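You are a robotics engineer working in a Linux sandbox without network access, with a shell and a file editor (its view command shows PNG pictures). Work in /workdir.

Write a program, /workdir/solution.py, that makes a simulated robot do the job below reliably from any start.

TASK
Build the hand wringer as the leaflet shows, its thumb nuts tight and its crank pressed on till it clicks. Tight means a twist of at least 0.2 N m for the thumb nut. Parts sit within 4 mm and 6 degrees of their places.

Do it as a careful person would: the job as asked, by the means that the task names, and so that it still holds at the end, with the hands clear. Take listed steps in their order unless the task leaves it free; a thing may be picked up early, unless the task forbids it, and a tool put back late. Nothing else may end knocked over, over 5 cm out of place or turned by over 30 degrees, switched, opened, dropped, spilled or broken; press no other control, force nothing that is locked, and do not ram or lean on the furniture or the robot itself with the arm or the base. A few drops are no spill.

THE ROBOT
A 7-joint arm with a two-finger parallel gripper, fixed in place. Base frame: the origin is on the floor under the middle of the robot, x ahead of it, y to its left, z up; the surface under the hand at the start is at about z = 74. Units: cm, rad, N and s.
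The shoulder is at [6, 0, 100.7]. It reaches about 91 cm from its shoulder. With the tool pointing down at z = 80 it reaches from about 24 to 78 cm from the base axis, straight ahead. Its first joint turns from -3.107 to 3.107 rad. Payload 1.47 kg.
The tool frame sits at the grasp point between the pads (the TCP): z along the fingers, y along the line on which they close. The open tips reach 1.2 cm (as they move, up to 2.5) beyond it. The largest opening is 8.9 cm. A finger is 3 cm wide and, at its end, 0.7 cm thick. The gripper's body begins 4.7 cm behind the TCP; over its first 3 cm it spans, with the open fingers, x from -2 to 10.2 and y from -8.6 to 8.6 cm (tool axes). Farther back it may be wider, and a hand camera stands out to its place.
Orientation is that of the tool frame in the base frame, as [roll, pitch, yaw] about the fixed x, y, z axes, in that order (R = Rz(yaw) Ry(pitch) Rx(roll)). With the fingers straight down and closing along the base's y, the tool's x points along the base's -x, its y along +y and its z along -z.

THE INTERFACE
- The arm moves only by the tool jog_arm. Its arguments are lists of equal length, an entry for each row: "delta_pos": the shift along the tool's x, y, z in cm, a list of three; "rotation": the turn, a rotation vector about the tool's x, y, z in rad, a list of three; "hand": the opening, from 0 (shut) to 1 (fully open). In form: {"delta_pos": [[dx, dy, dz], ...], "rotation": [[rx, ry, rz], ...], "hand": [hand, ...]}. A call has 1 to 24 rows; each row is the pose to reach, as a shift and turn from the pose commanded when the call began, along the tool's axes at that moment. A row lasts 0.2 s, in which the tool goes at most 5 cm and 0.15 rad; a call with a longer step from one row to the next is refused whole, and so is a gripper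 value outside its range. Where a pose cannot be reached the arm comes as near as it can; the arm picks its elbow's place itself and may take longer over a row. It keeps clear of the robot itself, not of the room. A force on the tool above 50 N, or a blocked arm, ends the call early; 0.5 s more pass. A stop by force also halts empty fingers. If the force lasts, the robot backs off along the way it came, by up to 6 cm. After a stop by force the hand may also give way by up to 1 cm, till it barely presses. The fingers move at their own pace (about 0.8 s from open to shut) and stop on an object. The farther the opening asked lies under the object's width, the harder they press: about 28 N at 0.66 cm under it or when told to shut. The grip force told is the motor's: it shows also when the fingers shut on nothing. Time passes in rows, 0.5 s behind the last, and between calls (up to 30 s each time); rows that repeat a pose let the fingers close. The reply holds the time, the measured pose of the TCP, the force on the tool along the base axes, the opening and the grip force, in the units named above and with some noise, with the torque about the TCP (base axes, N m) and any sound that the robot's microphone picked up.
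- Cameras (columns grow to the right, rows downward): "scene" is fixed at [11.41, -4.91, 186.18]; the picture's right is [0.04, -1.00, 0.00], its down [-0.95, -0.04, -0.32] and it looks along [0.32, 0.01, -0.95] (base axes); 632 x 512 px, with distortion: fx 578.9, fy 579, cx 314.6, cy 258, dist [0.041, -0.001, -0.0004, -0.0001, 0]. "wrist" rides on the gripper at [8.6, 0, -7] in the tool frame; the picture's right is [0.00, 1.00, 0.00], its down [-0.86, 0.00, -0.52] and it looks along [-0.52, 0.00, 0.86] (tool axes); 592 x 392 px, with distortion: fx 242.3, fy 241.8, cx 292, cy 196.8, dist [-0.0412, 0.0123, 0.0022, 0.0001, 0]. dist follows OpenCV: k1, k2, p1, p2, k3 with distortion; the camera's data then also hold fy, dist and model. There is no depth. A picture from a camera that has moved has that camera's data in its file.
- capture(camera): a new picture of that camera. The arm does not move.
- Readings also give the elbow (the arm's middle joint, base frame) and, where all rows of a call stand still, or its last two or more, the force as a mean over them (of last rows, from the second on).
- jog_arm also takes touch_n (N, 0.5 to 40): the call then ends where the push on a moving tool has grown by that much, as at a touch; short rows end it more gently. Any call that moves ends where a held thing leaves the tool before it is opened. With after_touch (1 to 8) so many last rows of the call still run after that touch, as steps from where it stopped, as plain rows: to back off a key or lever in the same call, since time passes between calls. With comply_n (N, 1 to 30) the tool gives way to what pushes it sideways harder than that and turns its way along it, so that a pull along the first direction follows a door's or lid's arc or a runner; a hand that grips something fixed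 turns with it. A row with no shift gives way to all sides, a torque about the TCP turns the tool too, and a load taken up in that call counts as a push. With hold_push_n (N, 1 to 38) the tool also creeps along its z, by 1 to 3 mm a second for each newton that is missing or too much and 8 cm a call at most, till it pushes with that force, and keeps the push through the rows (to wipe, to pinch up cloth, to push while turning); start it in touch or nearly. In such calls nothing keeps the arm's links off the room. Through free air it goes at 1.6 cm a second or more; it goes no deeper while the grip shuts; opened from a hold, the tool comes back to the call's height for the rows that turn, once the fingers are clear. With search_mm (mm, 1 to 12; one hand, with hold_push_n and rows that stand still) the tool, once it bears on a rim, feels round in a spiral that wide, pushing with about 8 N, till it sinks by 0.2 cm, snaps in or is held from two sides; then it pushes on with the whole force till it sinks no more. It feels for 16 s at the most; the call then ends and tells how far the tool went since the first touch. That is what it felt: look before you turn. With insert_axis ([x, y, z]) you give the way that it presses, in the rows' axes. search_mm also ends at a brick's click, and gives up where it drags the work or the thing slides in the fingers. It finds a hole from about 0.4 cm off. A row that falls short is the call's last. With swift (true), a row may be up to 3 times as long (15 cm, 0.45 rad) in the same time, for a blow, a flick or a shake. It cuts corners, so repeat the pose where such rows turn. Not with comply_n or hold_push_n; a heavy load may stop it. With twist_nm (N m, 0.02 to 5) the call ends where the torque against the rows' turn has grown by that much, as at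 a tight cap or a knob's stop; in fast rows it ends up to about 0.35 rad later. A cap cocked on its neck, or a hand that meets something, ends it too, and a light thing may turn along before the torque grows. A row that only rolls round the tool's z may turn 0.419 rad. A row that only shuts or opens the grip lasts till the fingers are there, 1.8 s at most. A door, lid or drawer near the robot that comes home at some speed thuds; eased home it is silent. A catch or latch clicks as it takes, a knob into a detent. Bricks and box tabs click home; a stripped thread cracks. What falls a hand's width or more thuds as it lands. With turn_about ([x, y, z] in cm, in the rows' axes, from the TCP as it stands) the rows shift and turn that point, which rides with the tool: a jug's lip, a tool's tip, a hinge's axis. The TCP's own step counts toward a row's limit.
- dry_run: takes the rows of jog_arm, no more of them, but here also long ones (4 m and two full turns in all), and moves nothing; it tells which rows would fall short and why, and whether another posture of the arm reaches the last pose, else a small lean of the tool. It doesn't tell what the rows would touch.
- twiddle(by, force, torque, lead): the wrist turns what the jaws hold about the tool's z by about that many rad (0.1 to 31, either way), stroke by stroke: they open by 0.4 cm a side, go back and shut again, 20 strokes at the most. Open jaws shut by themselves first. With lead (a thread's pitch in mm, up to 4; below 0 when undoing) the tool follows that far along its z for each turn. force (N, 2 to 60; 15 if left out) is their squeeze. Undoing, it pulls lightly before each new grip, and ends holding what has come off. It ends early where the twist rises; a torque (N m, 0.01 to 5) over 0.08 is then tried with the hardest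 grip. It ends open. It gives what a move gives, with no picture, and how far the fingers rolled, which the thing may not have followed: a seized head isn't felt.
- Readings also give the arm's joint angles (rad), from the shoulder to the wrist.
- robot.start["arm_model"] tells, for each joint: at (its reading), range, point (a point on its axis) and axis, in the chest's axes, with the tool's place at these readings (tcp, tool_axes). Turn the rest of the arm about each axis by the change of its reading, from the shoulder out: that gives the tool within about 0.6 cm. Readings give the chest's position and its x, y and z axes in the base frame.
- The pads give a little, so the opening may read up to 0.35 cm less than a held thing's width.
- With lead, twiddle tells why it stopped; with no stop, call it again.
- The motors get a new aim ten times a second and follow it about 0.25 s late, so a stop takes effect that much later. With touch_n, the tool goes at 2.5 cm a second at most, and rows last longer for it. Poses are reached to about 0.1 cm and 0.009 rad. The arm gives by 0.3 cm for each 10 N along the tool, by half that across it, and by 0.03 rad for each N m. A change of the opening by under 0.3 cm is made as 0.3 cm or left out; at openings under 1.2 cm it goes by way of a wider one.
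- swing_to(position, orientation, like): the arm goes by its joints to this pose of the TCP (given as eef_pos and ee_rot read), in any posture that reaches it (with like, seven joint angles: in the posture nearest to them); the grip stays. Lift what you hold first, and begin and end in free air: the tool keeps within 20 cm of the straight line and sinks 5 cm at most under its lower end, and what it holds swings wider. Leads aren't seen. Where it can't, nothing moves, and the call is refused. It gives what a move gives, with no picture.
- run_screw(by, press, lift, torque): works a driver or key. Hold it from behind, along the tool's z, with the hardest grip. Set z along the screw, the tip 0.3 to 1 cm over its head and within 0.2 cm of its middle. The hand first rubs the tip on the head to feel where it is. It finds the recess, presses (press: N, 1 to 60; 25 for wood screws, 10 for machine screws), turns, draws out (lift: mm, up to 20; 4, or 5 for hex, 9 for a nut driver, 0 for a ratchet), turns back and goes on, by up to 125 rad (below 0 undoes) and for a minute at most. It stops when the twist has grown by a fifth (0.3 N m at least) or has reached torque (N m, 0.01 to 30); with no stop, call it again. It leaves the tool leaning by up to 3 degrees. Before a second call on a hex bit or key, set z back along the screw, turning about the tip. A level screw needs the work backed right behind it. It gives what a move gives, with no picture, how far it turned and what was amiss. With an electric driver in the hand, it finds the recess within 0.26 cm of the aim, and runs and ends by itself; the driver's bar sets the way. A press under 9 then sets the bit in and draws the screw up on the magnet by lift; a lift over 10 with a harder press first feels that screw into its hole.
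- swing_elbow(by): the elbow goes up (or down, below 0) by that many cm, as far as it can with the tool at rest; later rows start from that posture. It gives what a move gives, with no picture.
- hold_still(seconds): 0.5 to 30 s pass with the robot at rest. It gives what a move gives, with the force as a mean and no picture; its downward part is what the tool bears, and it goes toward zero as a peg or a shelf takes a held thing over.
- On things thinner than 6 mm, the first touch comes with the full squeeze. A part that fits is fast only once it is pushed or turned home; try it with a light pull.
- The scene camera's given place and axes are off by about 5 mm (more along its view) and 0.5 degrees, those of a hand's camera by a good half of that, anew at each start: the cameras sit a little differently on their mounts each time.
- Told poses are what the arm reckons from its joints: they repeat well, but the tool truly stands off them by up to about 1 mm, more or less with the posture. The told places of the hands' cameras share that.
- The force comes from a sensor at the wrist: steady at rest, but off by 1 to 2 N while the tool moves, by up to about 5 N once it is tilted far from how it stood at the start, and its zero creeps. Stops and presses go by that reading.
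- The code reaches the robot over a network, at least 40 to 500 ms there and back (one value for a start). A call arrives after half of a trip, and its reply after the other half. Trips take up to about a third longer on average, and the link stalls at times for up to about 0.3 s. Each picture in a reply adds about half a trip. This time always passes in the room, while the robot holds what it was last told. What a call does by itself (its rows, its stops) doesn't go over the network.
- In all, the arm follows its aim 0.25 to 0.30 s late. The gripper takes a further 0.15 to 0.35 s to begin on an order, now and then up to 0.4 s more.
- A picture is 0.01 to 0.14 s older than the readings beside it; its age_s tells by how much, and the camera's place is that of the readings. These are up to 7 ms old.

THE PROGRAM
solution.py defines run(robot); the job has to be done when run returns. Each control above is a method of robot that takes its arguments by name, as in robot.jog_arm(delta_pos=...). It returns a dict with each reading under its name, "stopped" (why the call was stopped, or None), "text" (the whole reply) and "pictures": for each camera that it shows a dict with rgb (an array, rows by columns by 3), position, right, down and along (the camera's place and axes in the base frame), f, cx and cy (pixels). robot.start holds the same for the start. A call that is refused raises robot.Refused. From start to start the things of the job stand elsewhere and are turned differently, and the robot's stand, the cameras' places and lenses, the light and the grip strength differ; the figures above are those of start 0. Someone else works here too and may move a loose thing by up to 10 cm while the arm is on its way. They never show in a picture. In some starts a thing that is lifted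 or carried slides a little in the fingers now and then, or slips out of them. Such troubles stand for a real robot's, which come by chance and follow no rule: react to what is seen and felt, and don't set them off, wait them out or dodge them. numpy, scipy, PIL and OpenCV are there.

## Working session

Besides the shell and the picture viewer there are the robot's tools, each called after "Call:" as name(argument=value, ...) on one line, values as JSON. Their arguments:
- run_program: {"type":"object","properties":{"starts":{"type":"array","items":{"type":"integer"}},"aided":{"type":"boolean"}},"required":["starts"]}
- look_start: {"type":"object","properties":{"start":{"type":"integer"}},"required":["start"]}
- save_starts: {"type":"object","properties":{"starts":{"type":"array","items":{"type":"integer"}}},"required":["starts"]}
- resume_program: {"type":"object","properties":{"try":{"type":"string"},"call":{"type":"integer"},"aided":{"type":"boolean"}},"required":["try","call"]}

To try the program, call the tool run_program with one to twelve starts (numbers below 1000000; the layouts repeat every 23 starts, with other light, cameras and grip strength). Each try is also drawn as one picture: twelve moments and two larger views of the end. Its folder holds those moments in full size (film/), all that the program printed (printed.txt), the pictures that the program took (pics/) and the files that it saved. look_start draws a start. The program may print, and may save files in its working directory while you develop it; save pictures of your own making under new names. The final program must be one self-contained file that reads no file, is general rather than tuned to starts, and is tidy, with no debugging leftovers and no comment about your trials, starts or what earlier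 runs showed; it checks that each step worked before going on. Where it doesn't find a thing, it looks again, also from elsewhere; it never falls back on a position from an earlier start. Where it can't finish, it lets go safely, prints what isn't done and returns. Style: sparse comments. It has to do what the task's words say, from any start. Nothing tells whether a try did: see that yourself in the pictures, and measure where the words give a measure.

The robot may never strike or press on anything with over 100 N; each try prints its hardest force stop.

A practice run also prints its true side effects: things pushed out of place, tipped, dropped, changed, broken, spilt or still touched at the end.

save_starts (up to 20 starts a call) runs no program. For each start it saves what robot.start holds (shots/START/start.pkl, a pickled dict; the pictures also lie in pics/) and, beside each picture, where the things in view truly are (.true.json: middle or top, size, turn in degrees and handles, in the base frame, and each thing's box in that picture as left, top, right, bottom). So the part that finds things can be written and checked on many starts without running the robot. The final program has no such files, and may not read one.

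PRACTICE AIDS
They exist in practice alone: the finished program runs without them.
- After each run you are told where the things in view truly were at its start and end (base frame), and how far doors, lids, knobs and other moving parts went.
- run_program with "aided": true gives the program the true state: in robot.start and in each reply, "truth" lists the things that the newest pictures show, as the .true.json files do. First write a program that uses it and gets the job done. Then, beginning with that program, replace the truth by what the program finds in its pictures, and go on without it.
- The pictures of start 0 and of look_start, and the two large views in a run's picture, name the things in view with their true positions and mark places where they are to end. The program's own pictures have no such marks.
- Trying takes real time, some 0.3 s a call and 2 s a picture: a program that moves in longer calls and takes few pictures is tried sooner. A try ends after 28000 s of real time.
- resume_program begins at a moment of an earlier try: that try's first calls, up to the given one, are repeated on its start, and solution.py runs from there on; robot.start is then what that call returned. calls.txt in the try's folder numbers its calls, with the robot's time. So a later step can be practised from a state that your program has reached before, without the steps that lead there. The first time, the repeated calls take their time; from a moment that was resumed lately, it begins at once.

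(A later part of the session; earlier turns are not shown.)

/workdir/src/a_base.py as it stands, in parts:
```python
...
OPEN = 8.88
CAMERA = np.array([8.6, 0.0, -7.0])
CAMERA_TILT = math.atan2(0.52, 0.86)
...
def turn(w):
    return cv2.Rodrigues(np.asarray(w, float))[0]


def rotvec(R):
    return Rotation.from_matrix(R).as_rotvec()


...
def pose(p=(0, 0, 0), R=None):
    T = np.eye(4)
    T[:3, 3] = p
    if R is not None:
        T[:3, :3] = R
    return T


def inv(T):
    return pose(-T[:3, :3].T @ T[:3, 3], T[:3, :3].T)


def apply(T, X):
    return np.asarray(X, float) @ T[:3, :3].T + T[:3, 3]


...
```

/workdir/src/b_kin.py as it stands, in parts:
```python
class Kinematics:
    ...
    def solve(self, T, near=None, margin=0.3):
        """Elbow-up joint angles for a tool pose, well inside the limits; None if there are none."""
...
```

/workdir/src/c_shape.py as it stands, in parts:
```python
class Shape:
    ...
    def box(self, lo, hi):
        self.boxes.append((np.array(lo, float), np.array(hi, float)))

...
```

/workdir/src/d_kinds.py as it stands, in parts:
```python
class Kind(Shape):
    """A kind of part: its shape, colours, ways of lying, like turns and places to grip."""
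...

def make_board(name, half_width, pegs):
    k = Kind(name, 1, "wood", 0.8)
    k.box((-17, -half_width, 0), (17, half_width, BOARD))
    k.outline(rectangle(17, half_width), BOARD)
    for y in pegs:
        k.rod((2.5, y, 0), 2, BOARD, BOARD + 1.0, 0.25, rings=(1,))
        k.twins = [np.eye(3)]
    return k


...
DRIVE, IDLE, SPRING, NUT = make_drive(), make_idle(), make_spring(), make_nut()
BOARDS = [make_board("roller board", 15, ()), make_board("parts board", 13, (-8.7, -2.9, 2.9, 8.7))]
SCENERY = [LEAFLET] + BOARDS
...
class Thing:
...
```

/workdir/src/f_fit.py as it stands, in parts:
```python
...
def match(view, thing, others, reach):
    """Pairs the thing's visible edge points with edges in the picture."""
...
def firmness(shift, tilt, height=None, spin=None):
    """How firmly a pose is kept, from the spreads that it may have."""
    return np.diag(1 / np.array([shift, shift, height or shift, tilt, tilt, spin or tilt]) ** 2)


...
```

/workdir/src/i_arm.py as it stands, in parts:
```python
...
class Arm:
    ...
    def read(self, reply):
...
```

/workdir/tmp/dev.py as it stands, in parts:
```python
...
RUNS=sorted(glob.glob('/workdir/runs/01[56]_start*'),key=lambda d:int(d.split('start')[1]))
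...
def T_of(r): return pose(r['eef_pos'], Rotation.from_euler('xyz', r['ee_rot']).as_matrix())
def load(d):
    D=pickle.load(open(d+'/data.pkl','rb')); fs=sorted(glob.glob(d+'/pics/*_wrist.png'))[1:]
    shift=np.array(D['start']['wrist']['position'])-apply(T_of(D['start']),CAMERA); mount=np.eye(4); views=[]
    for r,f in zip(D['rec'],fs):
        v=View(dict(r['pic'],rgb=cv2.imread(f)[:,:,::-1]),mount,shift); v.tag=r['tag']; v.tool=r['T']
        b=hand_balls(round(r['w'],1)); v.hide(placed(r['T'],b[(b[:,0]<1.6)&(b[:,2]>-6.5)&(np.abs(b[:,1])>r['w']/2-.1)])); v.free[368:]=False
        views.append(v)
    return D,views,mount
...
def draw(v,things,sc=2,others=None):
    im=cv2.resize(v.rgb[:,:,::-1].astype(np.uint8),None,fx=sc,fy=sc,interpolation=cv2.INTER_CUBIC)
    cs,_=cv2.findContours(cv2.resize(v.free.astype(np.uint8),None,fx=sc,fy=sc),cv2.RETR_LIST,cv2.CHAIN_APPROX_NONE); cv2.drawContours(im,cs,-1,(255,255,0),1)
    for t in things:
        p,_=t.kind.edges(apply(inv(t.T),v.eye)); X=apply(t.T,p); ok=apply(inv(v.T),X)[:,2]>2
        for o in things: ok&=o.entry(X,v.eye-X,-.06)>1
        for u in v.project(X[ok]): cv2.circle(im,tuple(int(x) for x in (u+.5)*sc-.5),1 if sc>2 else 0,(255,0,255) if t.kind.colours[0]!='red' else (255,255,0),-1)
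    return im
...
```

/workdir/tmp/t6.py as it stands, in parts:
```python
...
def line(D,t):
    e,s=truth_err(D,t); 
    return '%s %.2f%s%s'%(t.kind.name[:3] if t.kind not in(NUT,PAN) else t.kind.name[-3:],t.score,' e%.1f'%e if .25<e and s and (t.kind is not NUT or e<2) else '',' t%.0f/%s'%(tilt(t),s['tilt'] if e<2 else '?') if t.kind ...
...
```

View /workdir/tmp/a.png

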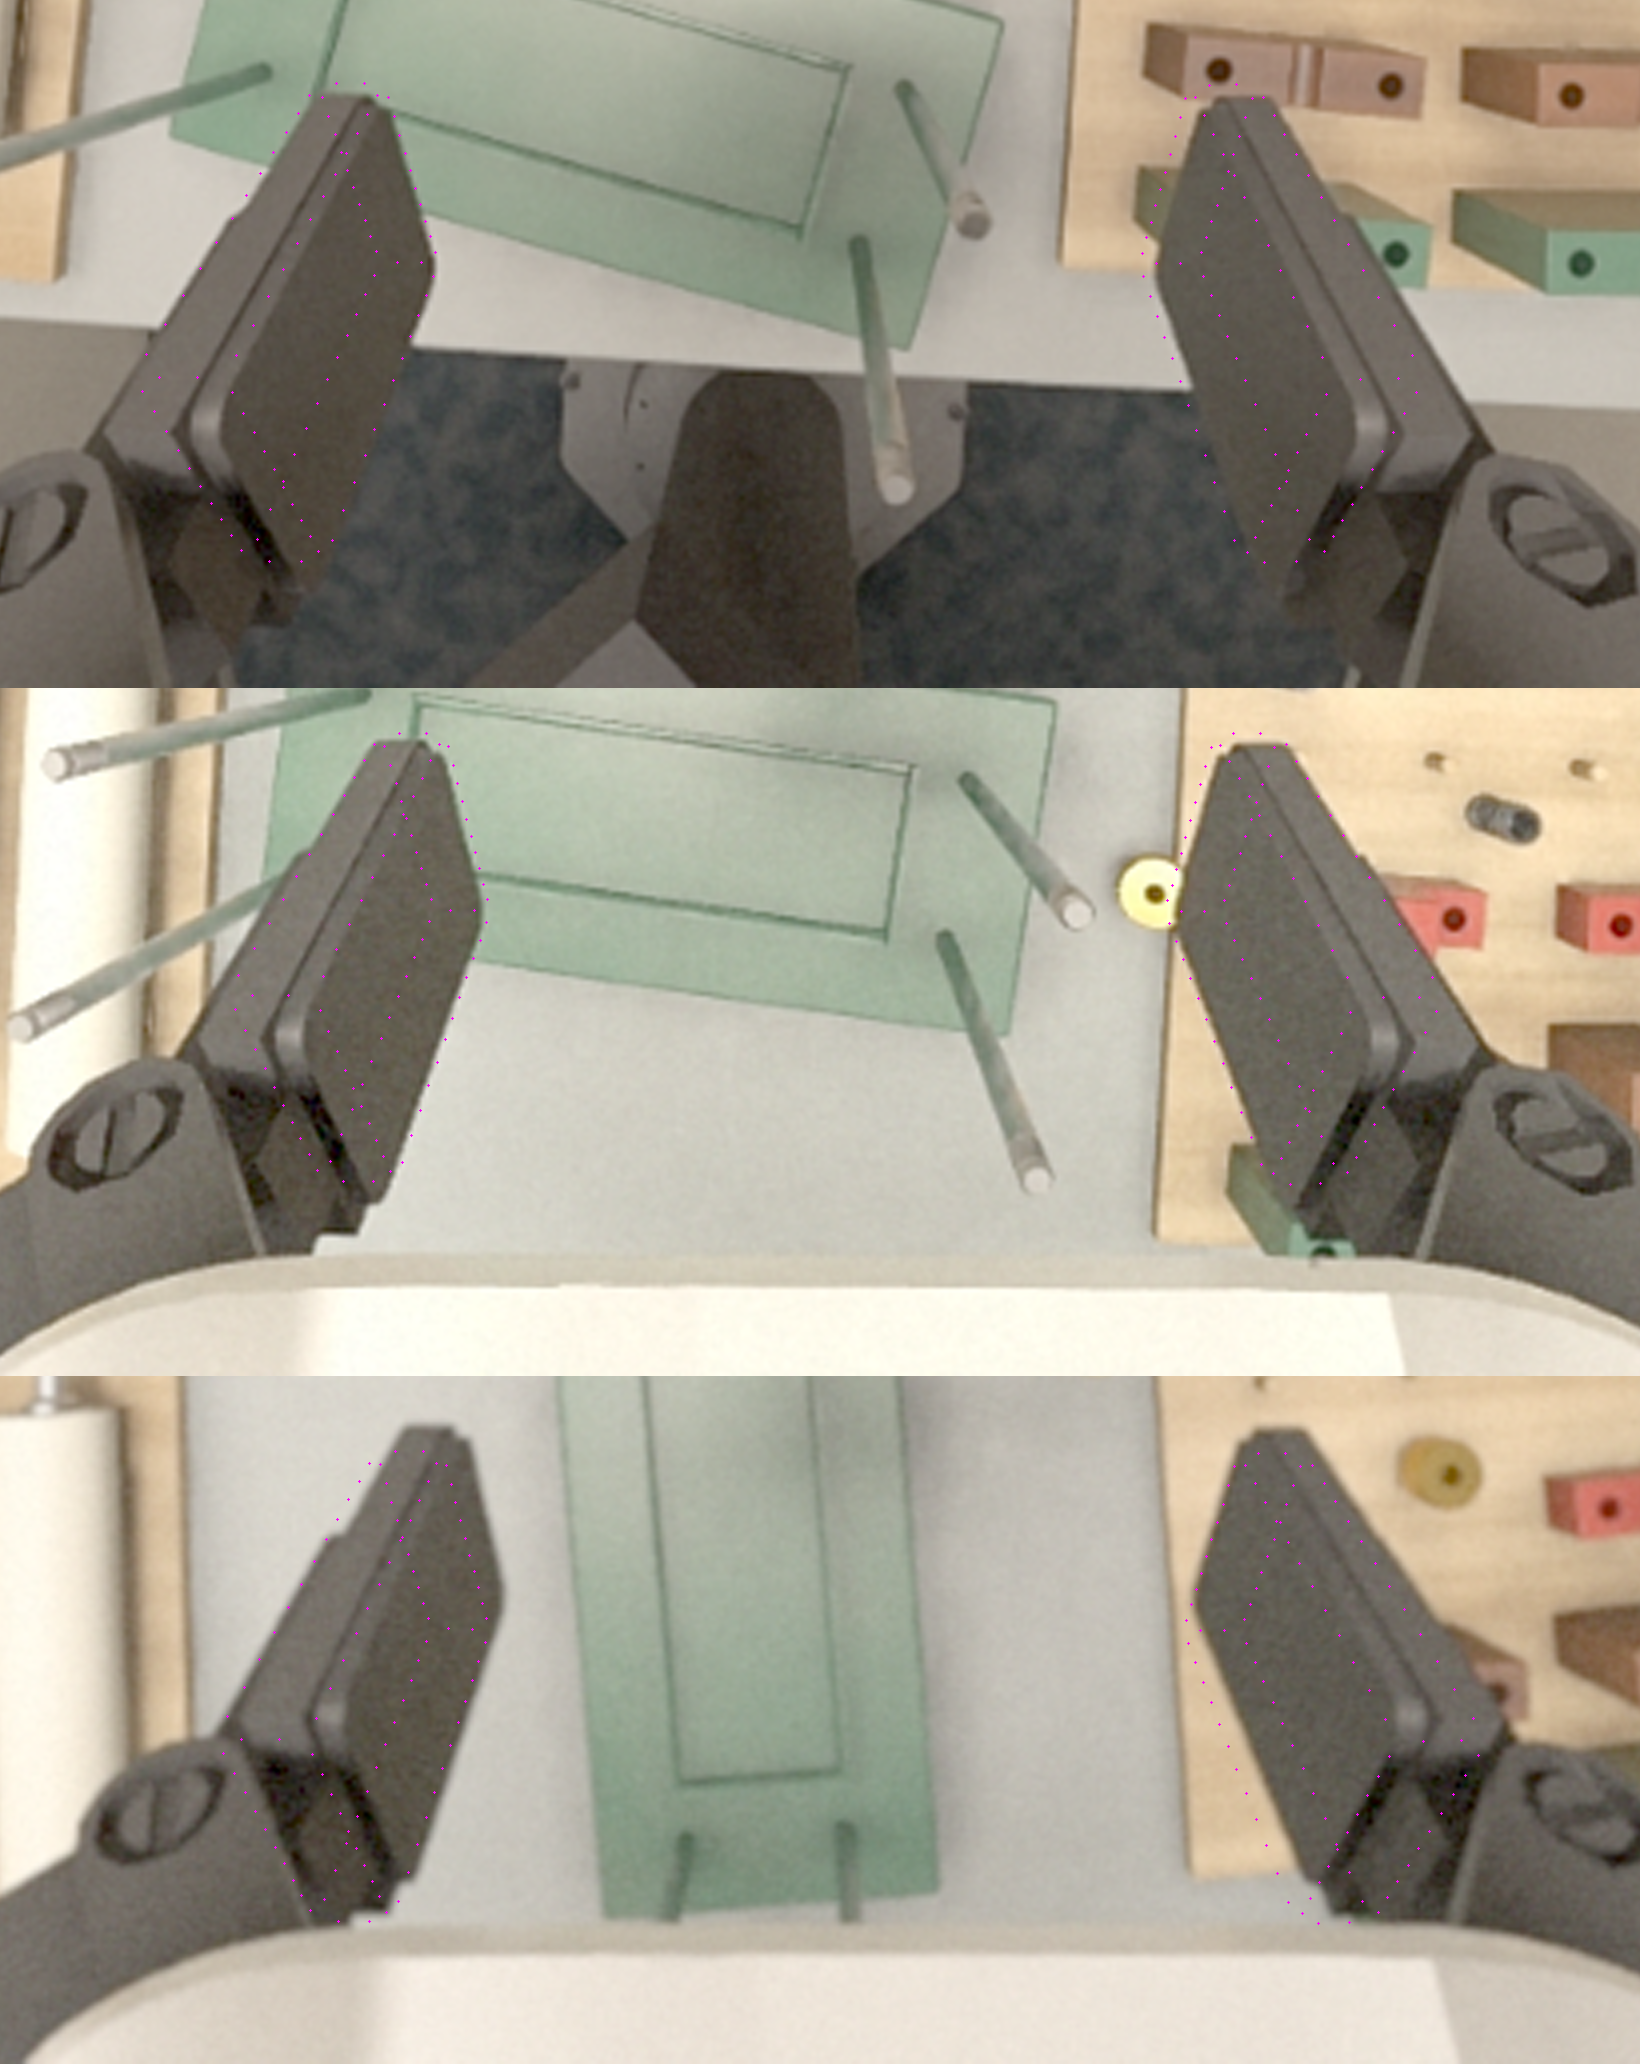

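```bash
cd /workdir && cat > tmp/t8.py <<'E'
exec(open('/workdir/tmp/dev.py').read())
for d in RUNS:
    D,views,mount=load(d)
    sh=np.array(D['start']['wrist']['position'])-apply(T_of(D['start']),CAMERA)
    M=np.array([inv(v.tool)@v.told for v in views])
    r=np.array([np.degrees(rotvec(m[:3,:3].T@M[0,:3,:3])) for m in M])
    m,th=pickle.load(open(d+'/fit.pkl','rb')); m2,_=pickle.load(open(d+'/fit2.pkl','rb'))
    print(d[-3:],'shift',sh,'mean',M[:,:3,3].mean(0),'sd',M[:,:3,3].std(0),'rsd',r.std(0),'along',M[0,:3,2],'K',views[0].K[[0,0,1],[0,2,2]].round(),'|',m[:3,3],np.degrees(rotvec(m[:3,:3])),m2[:3,3])
E
python3 tmp/t8.py
```

```text
t92 shift [-0.12  0.04 -0.03] mean [ 8.64 -0.   -6.98] sd [0.02 0.02 0.02] rsd [0.05 0.07 0.05] along [-0.52 -0.    0.86] K [242. 292. 197.] | [ 0.1   0.1  -0.66] [-0.   -0.11 -0.  ] [0. 0. 0.]
t93 shift [-0.13 -0.05 -0.04] mean [ 8.65  0.02 -7.  ] sd [0.04 0.04 0.03] rsd [0.06 0.08 0.06] along [-0.52 -0.    0.86] K [242. 292. 197.] | [ 0.19 -0.11  0.13] [-0.2   0.09 -0.09] [ 0.16 -0.11  0.14]
t94 shift [-0.11 -0.03 -0.03] mean [ 8.62  0.02 -6.99] sd [0.04 0.03 0.02] rsd [0.05 0.04 0.04] along [-0.52  0.    0.86] K [242. 292. 197.] | [-0.06  0.07 -0.25] [-0.21  0.27 -0.35] [ 0.01  0.05 -0.25]
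t95 shift [ 0.02  0.08 -0.03] mean [ 8.64  0.   -6.99] sd [0.02 0.03 0.02] rsd [0.04 0.06 0.06] along [-0.52  0.    0.86] K [242. 292. 197.] | [-0.19  0.25 -0.38] [-0.21 -0.23 -0.04] [ 0.09 -0.07 -0.37]
t96 shift [-0.14  0.03 -0.02] mean [ 8.65  0.01 -6.97] sd [0.03 0.05 0.03] rsd [0.05 0.06 0.08] along [-0.52  0.    0.86] K [242. 292. 197.] | [-0.23 -0.19 -0.22] [ 0.09  0.06 -0.07] [-0.24 -0.24 -0.12]
t97 shift [-0.14  0.05 -0.04] mean [ 8.65  0.02 -6.99] sd [0.03 0.03 0.02] rsd [0.06 0.05 0.04] along [-0.52 -0.    0.86] K [242. 292. 197.] | [ 0.07 -0.09 -0.38] [-0.17  0.47  0.2 ] [ 0.02 -0.01 -0.35]
t99 shift [-0.12 -0.07 -0.06] mean [ 8.65  0.03 -7.01] sd [0.04 0.05 0.02] rsd [0.06 0.05 0.1 ] along [-0.52  0.    0.86] K [242. 292. 197.] | [-0.04  0.1   0.08] [-0.15  0.16  0.07] [-0.05  0.03  0.19]
100 shift [-0.14  0.02 -0.04] mean [ 8.65 -0.01 -7.  ] sd [0.04 0.05 0.02] rsd [0.1  0.06 0.08] along [-0.52 -0.    0.86] K [242. 292. 197.] | [ 0.08 -0.26 -0.62] [-0.29 -0.16 -0.13] [ 0.11 -0.28 -0.55]
101 shift [-0.16  0.03 -0.01] mean [ 8.65  0.02 -6.96] sd [0.03 0.05 0.04] rsd [0.06 0.04 0.07] along [-0.52 -0.    0.86] K [242. 292. 197.] | [0.23 0.06 0.04] [-0.09  0.02  0.14] [0.11 0.02 0.06]
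103 shift [-0.11 -0.07 -0.03] mean [ 8.65 -0.01 -6.99] sd [0.02 0.03 0.02] rsd [0.06 0.05 0.06] along [-0.52  0.    0.86] K [242. 292. 197.] | [-0.02 -0.04 -0.57] [-0.07 -0.02  0.11] [-0.04 -0.1  -0.54]
104 shift [ 0.03  0.12 -0.04] mean [ 8.62  0.02 -7.  ] sd [0.03 0.03 0.03] rsd [0.07 0.06 0.06] along [-0.52 -0.    0.86] K [242. 292. 197.] | [ 0.28 -0.03 -0.04] [-0.15  0.1  -0.16] [ 0.26 -0.07  0.12]
107 shift [ 0.05  0.07 -0.05] mean [ 8.65 -0.01 -6.99] sd [0.03 0.05 0.03] rsd [0.06 0.06 0.06] along [-0.52  0.    0.86] K [242. 292. 197.] | [-0.25 -0.07 -0.07] [-0.53 -0.    0.06] [-0.11  0.   -0.51]
109 shift [-0.09  0.01 -0.02] mean [ 8.64  0.   -6.99] sd [0.02 0.03 0.02] rsd [0.05 0.07 0.05] along [-0.52  0.    0.85] K [242. 292. 197.] | [ 0.15  0.13 -0.43] [-0.29 -0.2   0.29] [ 0.16  0.12 -0.42]
113 shift [-0.07 -0.05 -0.03] mean [ 8.63  0.02 -6.99] sd [0.03 0.03 0.03] rsd [0.06 0.06 0.07] along [-0.52 -0.    0.86] K [242. 292. 197.] | [-0.24  0.19 -0.09] [0.1  0.19 0.11] [-0.18  0.11 -0.01]
```

```bash
cd /workdir && cat > tmp/t8.py <<'E'
exec(open('/workdir/tmp/dev.py').read())
np.set_printoptions(precision=3)
for d in RUNS:
    D=pickle.load(open(d+'/data.pkl','rb'))
    Ts=[r['T'] for r in D['rec']]; P=[np.array(r['pic']['position']) for r in D['rec']]
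    A=np.vstack([np.c_[T[:3,:3],np.eye(3)] for T in Ts]); b=np.concatenate([p-T[:3,3] for p,T in zip(P,Ts)])
    x=np.linalg.lstsq(A,b,rcond=None)[0]; r=(A@x-b).reshape(-1,3)
    T=T_of(D['start']); 
    print(d[-3:],x,'res',r.std(0),'start res',np.array(D['start']['wrist']['position'])-apply(T,x[:3])-x[3:], T[:3,0], D['start']['chest position'])
print(r)
print(D['rec'][3]['pic'])
E
python3 tmp/t8.py; sed -n 1,12p runs/016_start93/calls.txt
```

```text
t92 [ 8.636 -0.007 -7.021 -0.111  0.026 -0.065] res [0.022 0.018 0.02 ] start res [0.023 0.017 0.017] [-1.    -0.002  0.002] [-0.0, -0.02, 100.7]
t93 [ 8.627 -0.006 -7.02  -0.072 -0.05  -0.055] res [0.022 0.017 0.027] start res [-0.031  0.009 -0.005] [-1.  0.  0.] [0.0, -0.0, 100.69]
t94 [ 8.617 -0.008 -6.997 -0.084 -0.058 -0.04 ] res [0.025 0.019 0.022] start res [-0.009  0.041  0.013] [-1. -0.  0.] [0.01, 0.0, 100.72]
t95 [ 8.631  0.    -6.995  0.031  0.076 -0.035] res [0.023 0.021 0.017] start res [0.02  0.003 0.011] [-1.     0.002  0.   ] [-0.01, 0.0, 100.72]
t96 [ 8.631  0.001 -7.03  -0.097  0.055 -0.079] res [0.031 0.024 0.033] start res [-0.012 -0.026  0.028] [-1.     0.001  0.   ] [0.01, -0.0, 100.7]
t97 [ 8.631 -0.004 -7.001 -0.097  0.036 -0.045] res [0.015 0.025 0.015] start res [-0.012  0.021  0.004] [-1.    -0.001  0.   ] [-0.0, 0.01, 100.7]
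t99 [ 8.604  0.004 -6.953 -0.062 -0.068  0.011] res [0.023 0.041 0.02 ] start res [-0.058 -0.003 -0.021] [-1.     0.     0.002] [-0.01, -0.0, 100.69]
100 [ 8.635  0.008 -7.081 -0.083  0.032 -0.114] res [0.025 0.022 0.02 ] start res [-0.026 -0.019 -0.004] [-1.    -0.002  0.002] [0.0, 0.0, 100.68]
101 [ 8.621  0.008 -6.987 -0.113 -0.    -0.028] res [0.018 0.025 0.038] start res [-0.026  0.019  0.031] [-1. -0.  0.] [0.01, -0.01, 100.69]
103 [ 8.626 -0.008 -6.993 -0.074 -0.069 -0.032] res [0.017 0.021 0.023] start res [-0.01   0.009  0.009] [-1.     0.002 -0.   ] [0.01, -0.01, 100.7]
104 [ 8.623 -0.004 -6.988  0.046  0.097 -0.03 ] res [0.02  0.028 0.026] start res [0.003 0.03  0.005] [-1.    -0.     0.002] [0.01, -0.0, 100.7]
107 [ 8.626 -0.001 -6.975  0.087  0.066 -0.029] res [0.024 0.041 0.028] start res [-0.01   0.005  0.004] [-1.     0.002  0.   ] [0.0, 0.0, 100.69]
109 [ 8.627 -0.    -6.995 -0.069  0.019 -0.025] res [0.024 0.016 0.019] start res [ 0.003 -0.008  0.008] [-1.    -0.001 -0.001] [0.01, 0.0, 100.7]
113 [ 8.613  0.005 -6.985 -0.043 -0.05  -0.022] res [0.022 0.03  0.026] start res [-0.014  0.     0.006] [-1.    -0.002  0.   ] [-0.0, 0.0, 100.71]
[[ 0.007  0.001 -0.01 ]
 [ 0.029 -0.001 -0.016]
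 [ 0.012 -0.015 -0.031]
 [ 0.002  0.012 -0.02 ]
 [-0.011 -0.022  0.03 ]
 [-0.002  0.009  0.009]
 [ 0.036  0.028  0.036]
 [-0.018 -0.029  0.019]
 [ 0.039 -0.069  0.007]
 [ 0.012  0.044 -0.043]
 [-0.032 -0.007 -0.003]
 [ 0.005 -0.004 -0.007]
 [ 0.012  0.004 -0.039]
 [-0.006  0.02   0.033]
 [-0.041 -0.004  0.009]
 [-0.022  0.002 -0.013]
 [ 0.006 -0.015  0.037]
 [ 0.02   0.04   0.037]
 [-0.005  0.056 -0.049]
 [-0.005 -0.028  0.007]
 [-0.052  0.036  0.001]
 [ 0.001 -0.069  0.027]
 [ 0.001  0.015 -0.027]
 [ 0.012 -0.005  0.005]]
{'position': array([ 52.99,  20.09, 111.8 ]), 'right': array([ 0.395, -0.919,  0.   ]), 'down': array([-0.919, -0.395, -0.004]), 'along': array([ 0.004,  0.001, -1.   ]), 'f': 242.3, 'cx': 292.0, 'cy': 196.8, 'fy': 241.8, 'dist': array([-0.041,  0.012,  0.002,  0.   ,  0.   ]), 'model': 'radial', 'age_s': 0.029}
1 2.7 s swing_to
2 2.9 s capture
3 6.0 s jog_arm
4 6.2 s capture
5 8.5 s jog_arm
6 8.7 s capture
7 11.9 s jog_arm
8 12.1 s capture
9 14.4 s jog_arm
10 14.6 s capture
11 18.4 s swing_to
12 18.6 s capture
```

```bash
cd /workdir && sed -i 's/CAMERA = np.array(\[8.6, 0.0, -7.0\])/CAMERA = np.array([8.625, 0.0, -7.0])/' src/a_base.py && python3 - <<'E'
import re
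p='/workdir/src/d_kinds.py'; s=open(p).read()
s=s.replace('''def make_board(''','''def make_fingers():
    """The outline of the open fingers, in the tool's axes."""
    k = Kind("fingers", 1, "black", 0.1)
    for side in (-1, 1):
        k.line((1.5, side * 4.7, 1.15), (1.5, side * 5.1, 1.15))
        k.line((1.1, side * 4.45, 1.17), (-1.1, side * 4.45, 1.17))
        k.line((-1.48, side * 4.45, 0.8), (-1.48, side * 4.45, -1.2))
        k.line((1.5, side * 5.15, 1.0), (1.5, side * 5.15, 0.0))
    k.box((-1, -1, -30), (1, 1, -29))
    return k


def make_board(''')
s=s.replace('''BOARDS = [''','''FINGERS = make_fingers()
BOARDS = [''')
open(p,'w').write(s)
E
cat > tmp/t9.py <<'E'
exec(open('/workdir/tmp/dev.py').read())
import copy
def finger_view(views):
    v=copy.copy(views[0]); v.told=inv(views[0].tool)@views[0].told
    v.told=pose(CAMERA,v.told[:3,:3])
    g=np.sort([x.rgb.mean(2) for x in views],axis=0)[-2]
    v.rgb=np.dstack([g]*3); v.free=np.ones_like(v.free); return v
if __name__=='__main__':
  ims=[]
  for d in RUNS:
    D,views,mount=load(d); v=finger_view(views[:5]); F=Thing(FINGERS,np.eye(4))
    for reach in (14,12,10,8,6,4,3,2,2,1.5,1.5):
        m=match(v,F,[],reach); A=firmness(.5,.004); b=-A@np.r_[mount[:3,3],rotvec(mount[:3,:3])]
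        A=A+m.by_camera.T@(m.by_camera*m.weight[:,None]); b=b+m.by_camera.T@(m.weight*m.offset); x=np.linalg.solve(A,b); mount[:]=mount@pose(x[:3],turn(x[3:]))
    m1,_=pickle.load(open(d+'/fit.pkl','rb'))
    print(d[-3:],mount[:3,3],np.degrees(rotvec(mount[:3,:3])),'|',m1[:3,3],np.degrees(rotvec(m1[:3,:3])),'rms %.2f'%m.offset.std(),np.percentile(m.strength,[10,50]))
    ims.append(draw(v,[F],2)[400:760,220:960])
  cv2.imwrite('/workdir/tmp/a.png',np.vstack([np.hstack(ims[i:i+2]) for i in range(0,8,2)]))
E
python3 tmp/t9.py
```

```text
t92 [ 0.07  0.1  -0.5 ] [ 0.04 -0.01 -0.09] | [ 0.1   0.1  -0.66] [-0.   -0.11 -0.  ] rms 0.18 [ 84.48 111.6 ]
t93 [ 0.17 -0.13  0.22] [-0.05  0.08  0.02] | [ 0.19 -0.11  0.13] [-0.2   0.09 -0.09] rms 0.33 [ 81.77 114.32]
t94 [-0.03  0.08 -0.08] [-0.09 -0.   -0.28] | [-0.06  0.07 -0.25] [-0.21  0.27 -0.35] rms 0.21 [128.48 162.16]
t95 [-0.23  0.25 -0.28] [-0.09 -0.08 -0.08] | [-0.19  0.25 -0.38] [-0.21 -0.23 -0.04] rms 0.28 [136.49 172.97]
t96 [-0.23 -0.26 -0.08] [-0.06 -0.   -0.02] | [-0.23 -0.19 -0.22] [ 0.09  0.06 -0.07] rms 0.32 [132.69 169.96]
t97 [ 0.16 -0.06 -0.28] [-0.05  0.15  0.24] | [ 0.07 -0.09 -0.38] [-0.17  0.47  0.2 ] rms 0.28 [100.53 146.25]
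t99 [-0.03  0.05  0.28] [-0.02  0.01  0.06] | [-0.04  0.1   0.08] [-0.15  0.16  0.07] rms 0.53 [ 6.33 62.71]
100 [ 0.07 -0.26 -0.54] [-0.08 -0.04 -0.14] | [ 0.08 -0.26 -0.62] [-0.29 -0.16 -0.13] rms 0.24 [124.13 154.91]
101 [0.17 0.06 0.2 ] [0.02 0.1  0.1 ] | [0.23 0.06 0.04] [-0.09  0.02  0.14] rms 0.25 [120.1  138.39]
103 [-0.07 -0.05 -0.42] [-0.08  0.03  0.11] | [-0.02 -0.04 -0.57] [-0.07 -0.02  0.11] rms 0.22 [123.96 153.08]
104 [ 0.33 -0.05  0.17] [-0.01 -0.04 -0.25] | [ 0.28 -0.03 -0.04] [-0.15  0.1  -0.16] rms 0.48 [ 10.17 112.66]
107 [-0.5   0.29 -0.34] [ 0.05 -0.05 -0.09] | [-0.25 -0.07 -0.07] [-0.53 -0.    0.06] rms 0.22 [115.31 124.81]
109 [ 0.05  0.16 -0.28] [ 0.05 -0.04  0.15] | [ 0.15  0.13 -0.43] [-0.29 -0.2   0.29] rms 0.23 [ 95.26 131.06]
113 [-0.22  0.14  0.1 ] [-0.03  0.09  0.13] | [-0.24  0.19 -0.09] [0.1  0.19 0.11] rms 0.25 [ 96.5  134.46]
```

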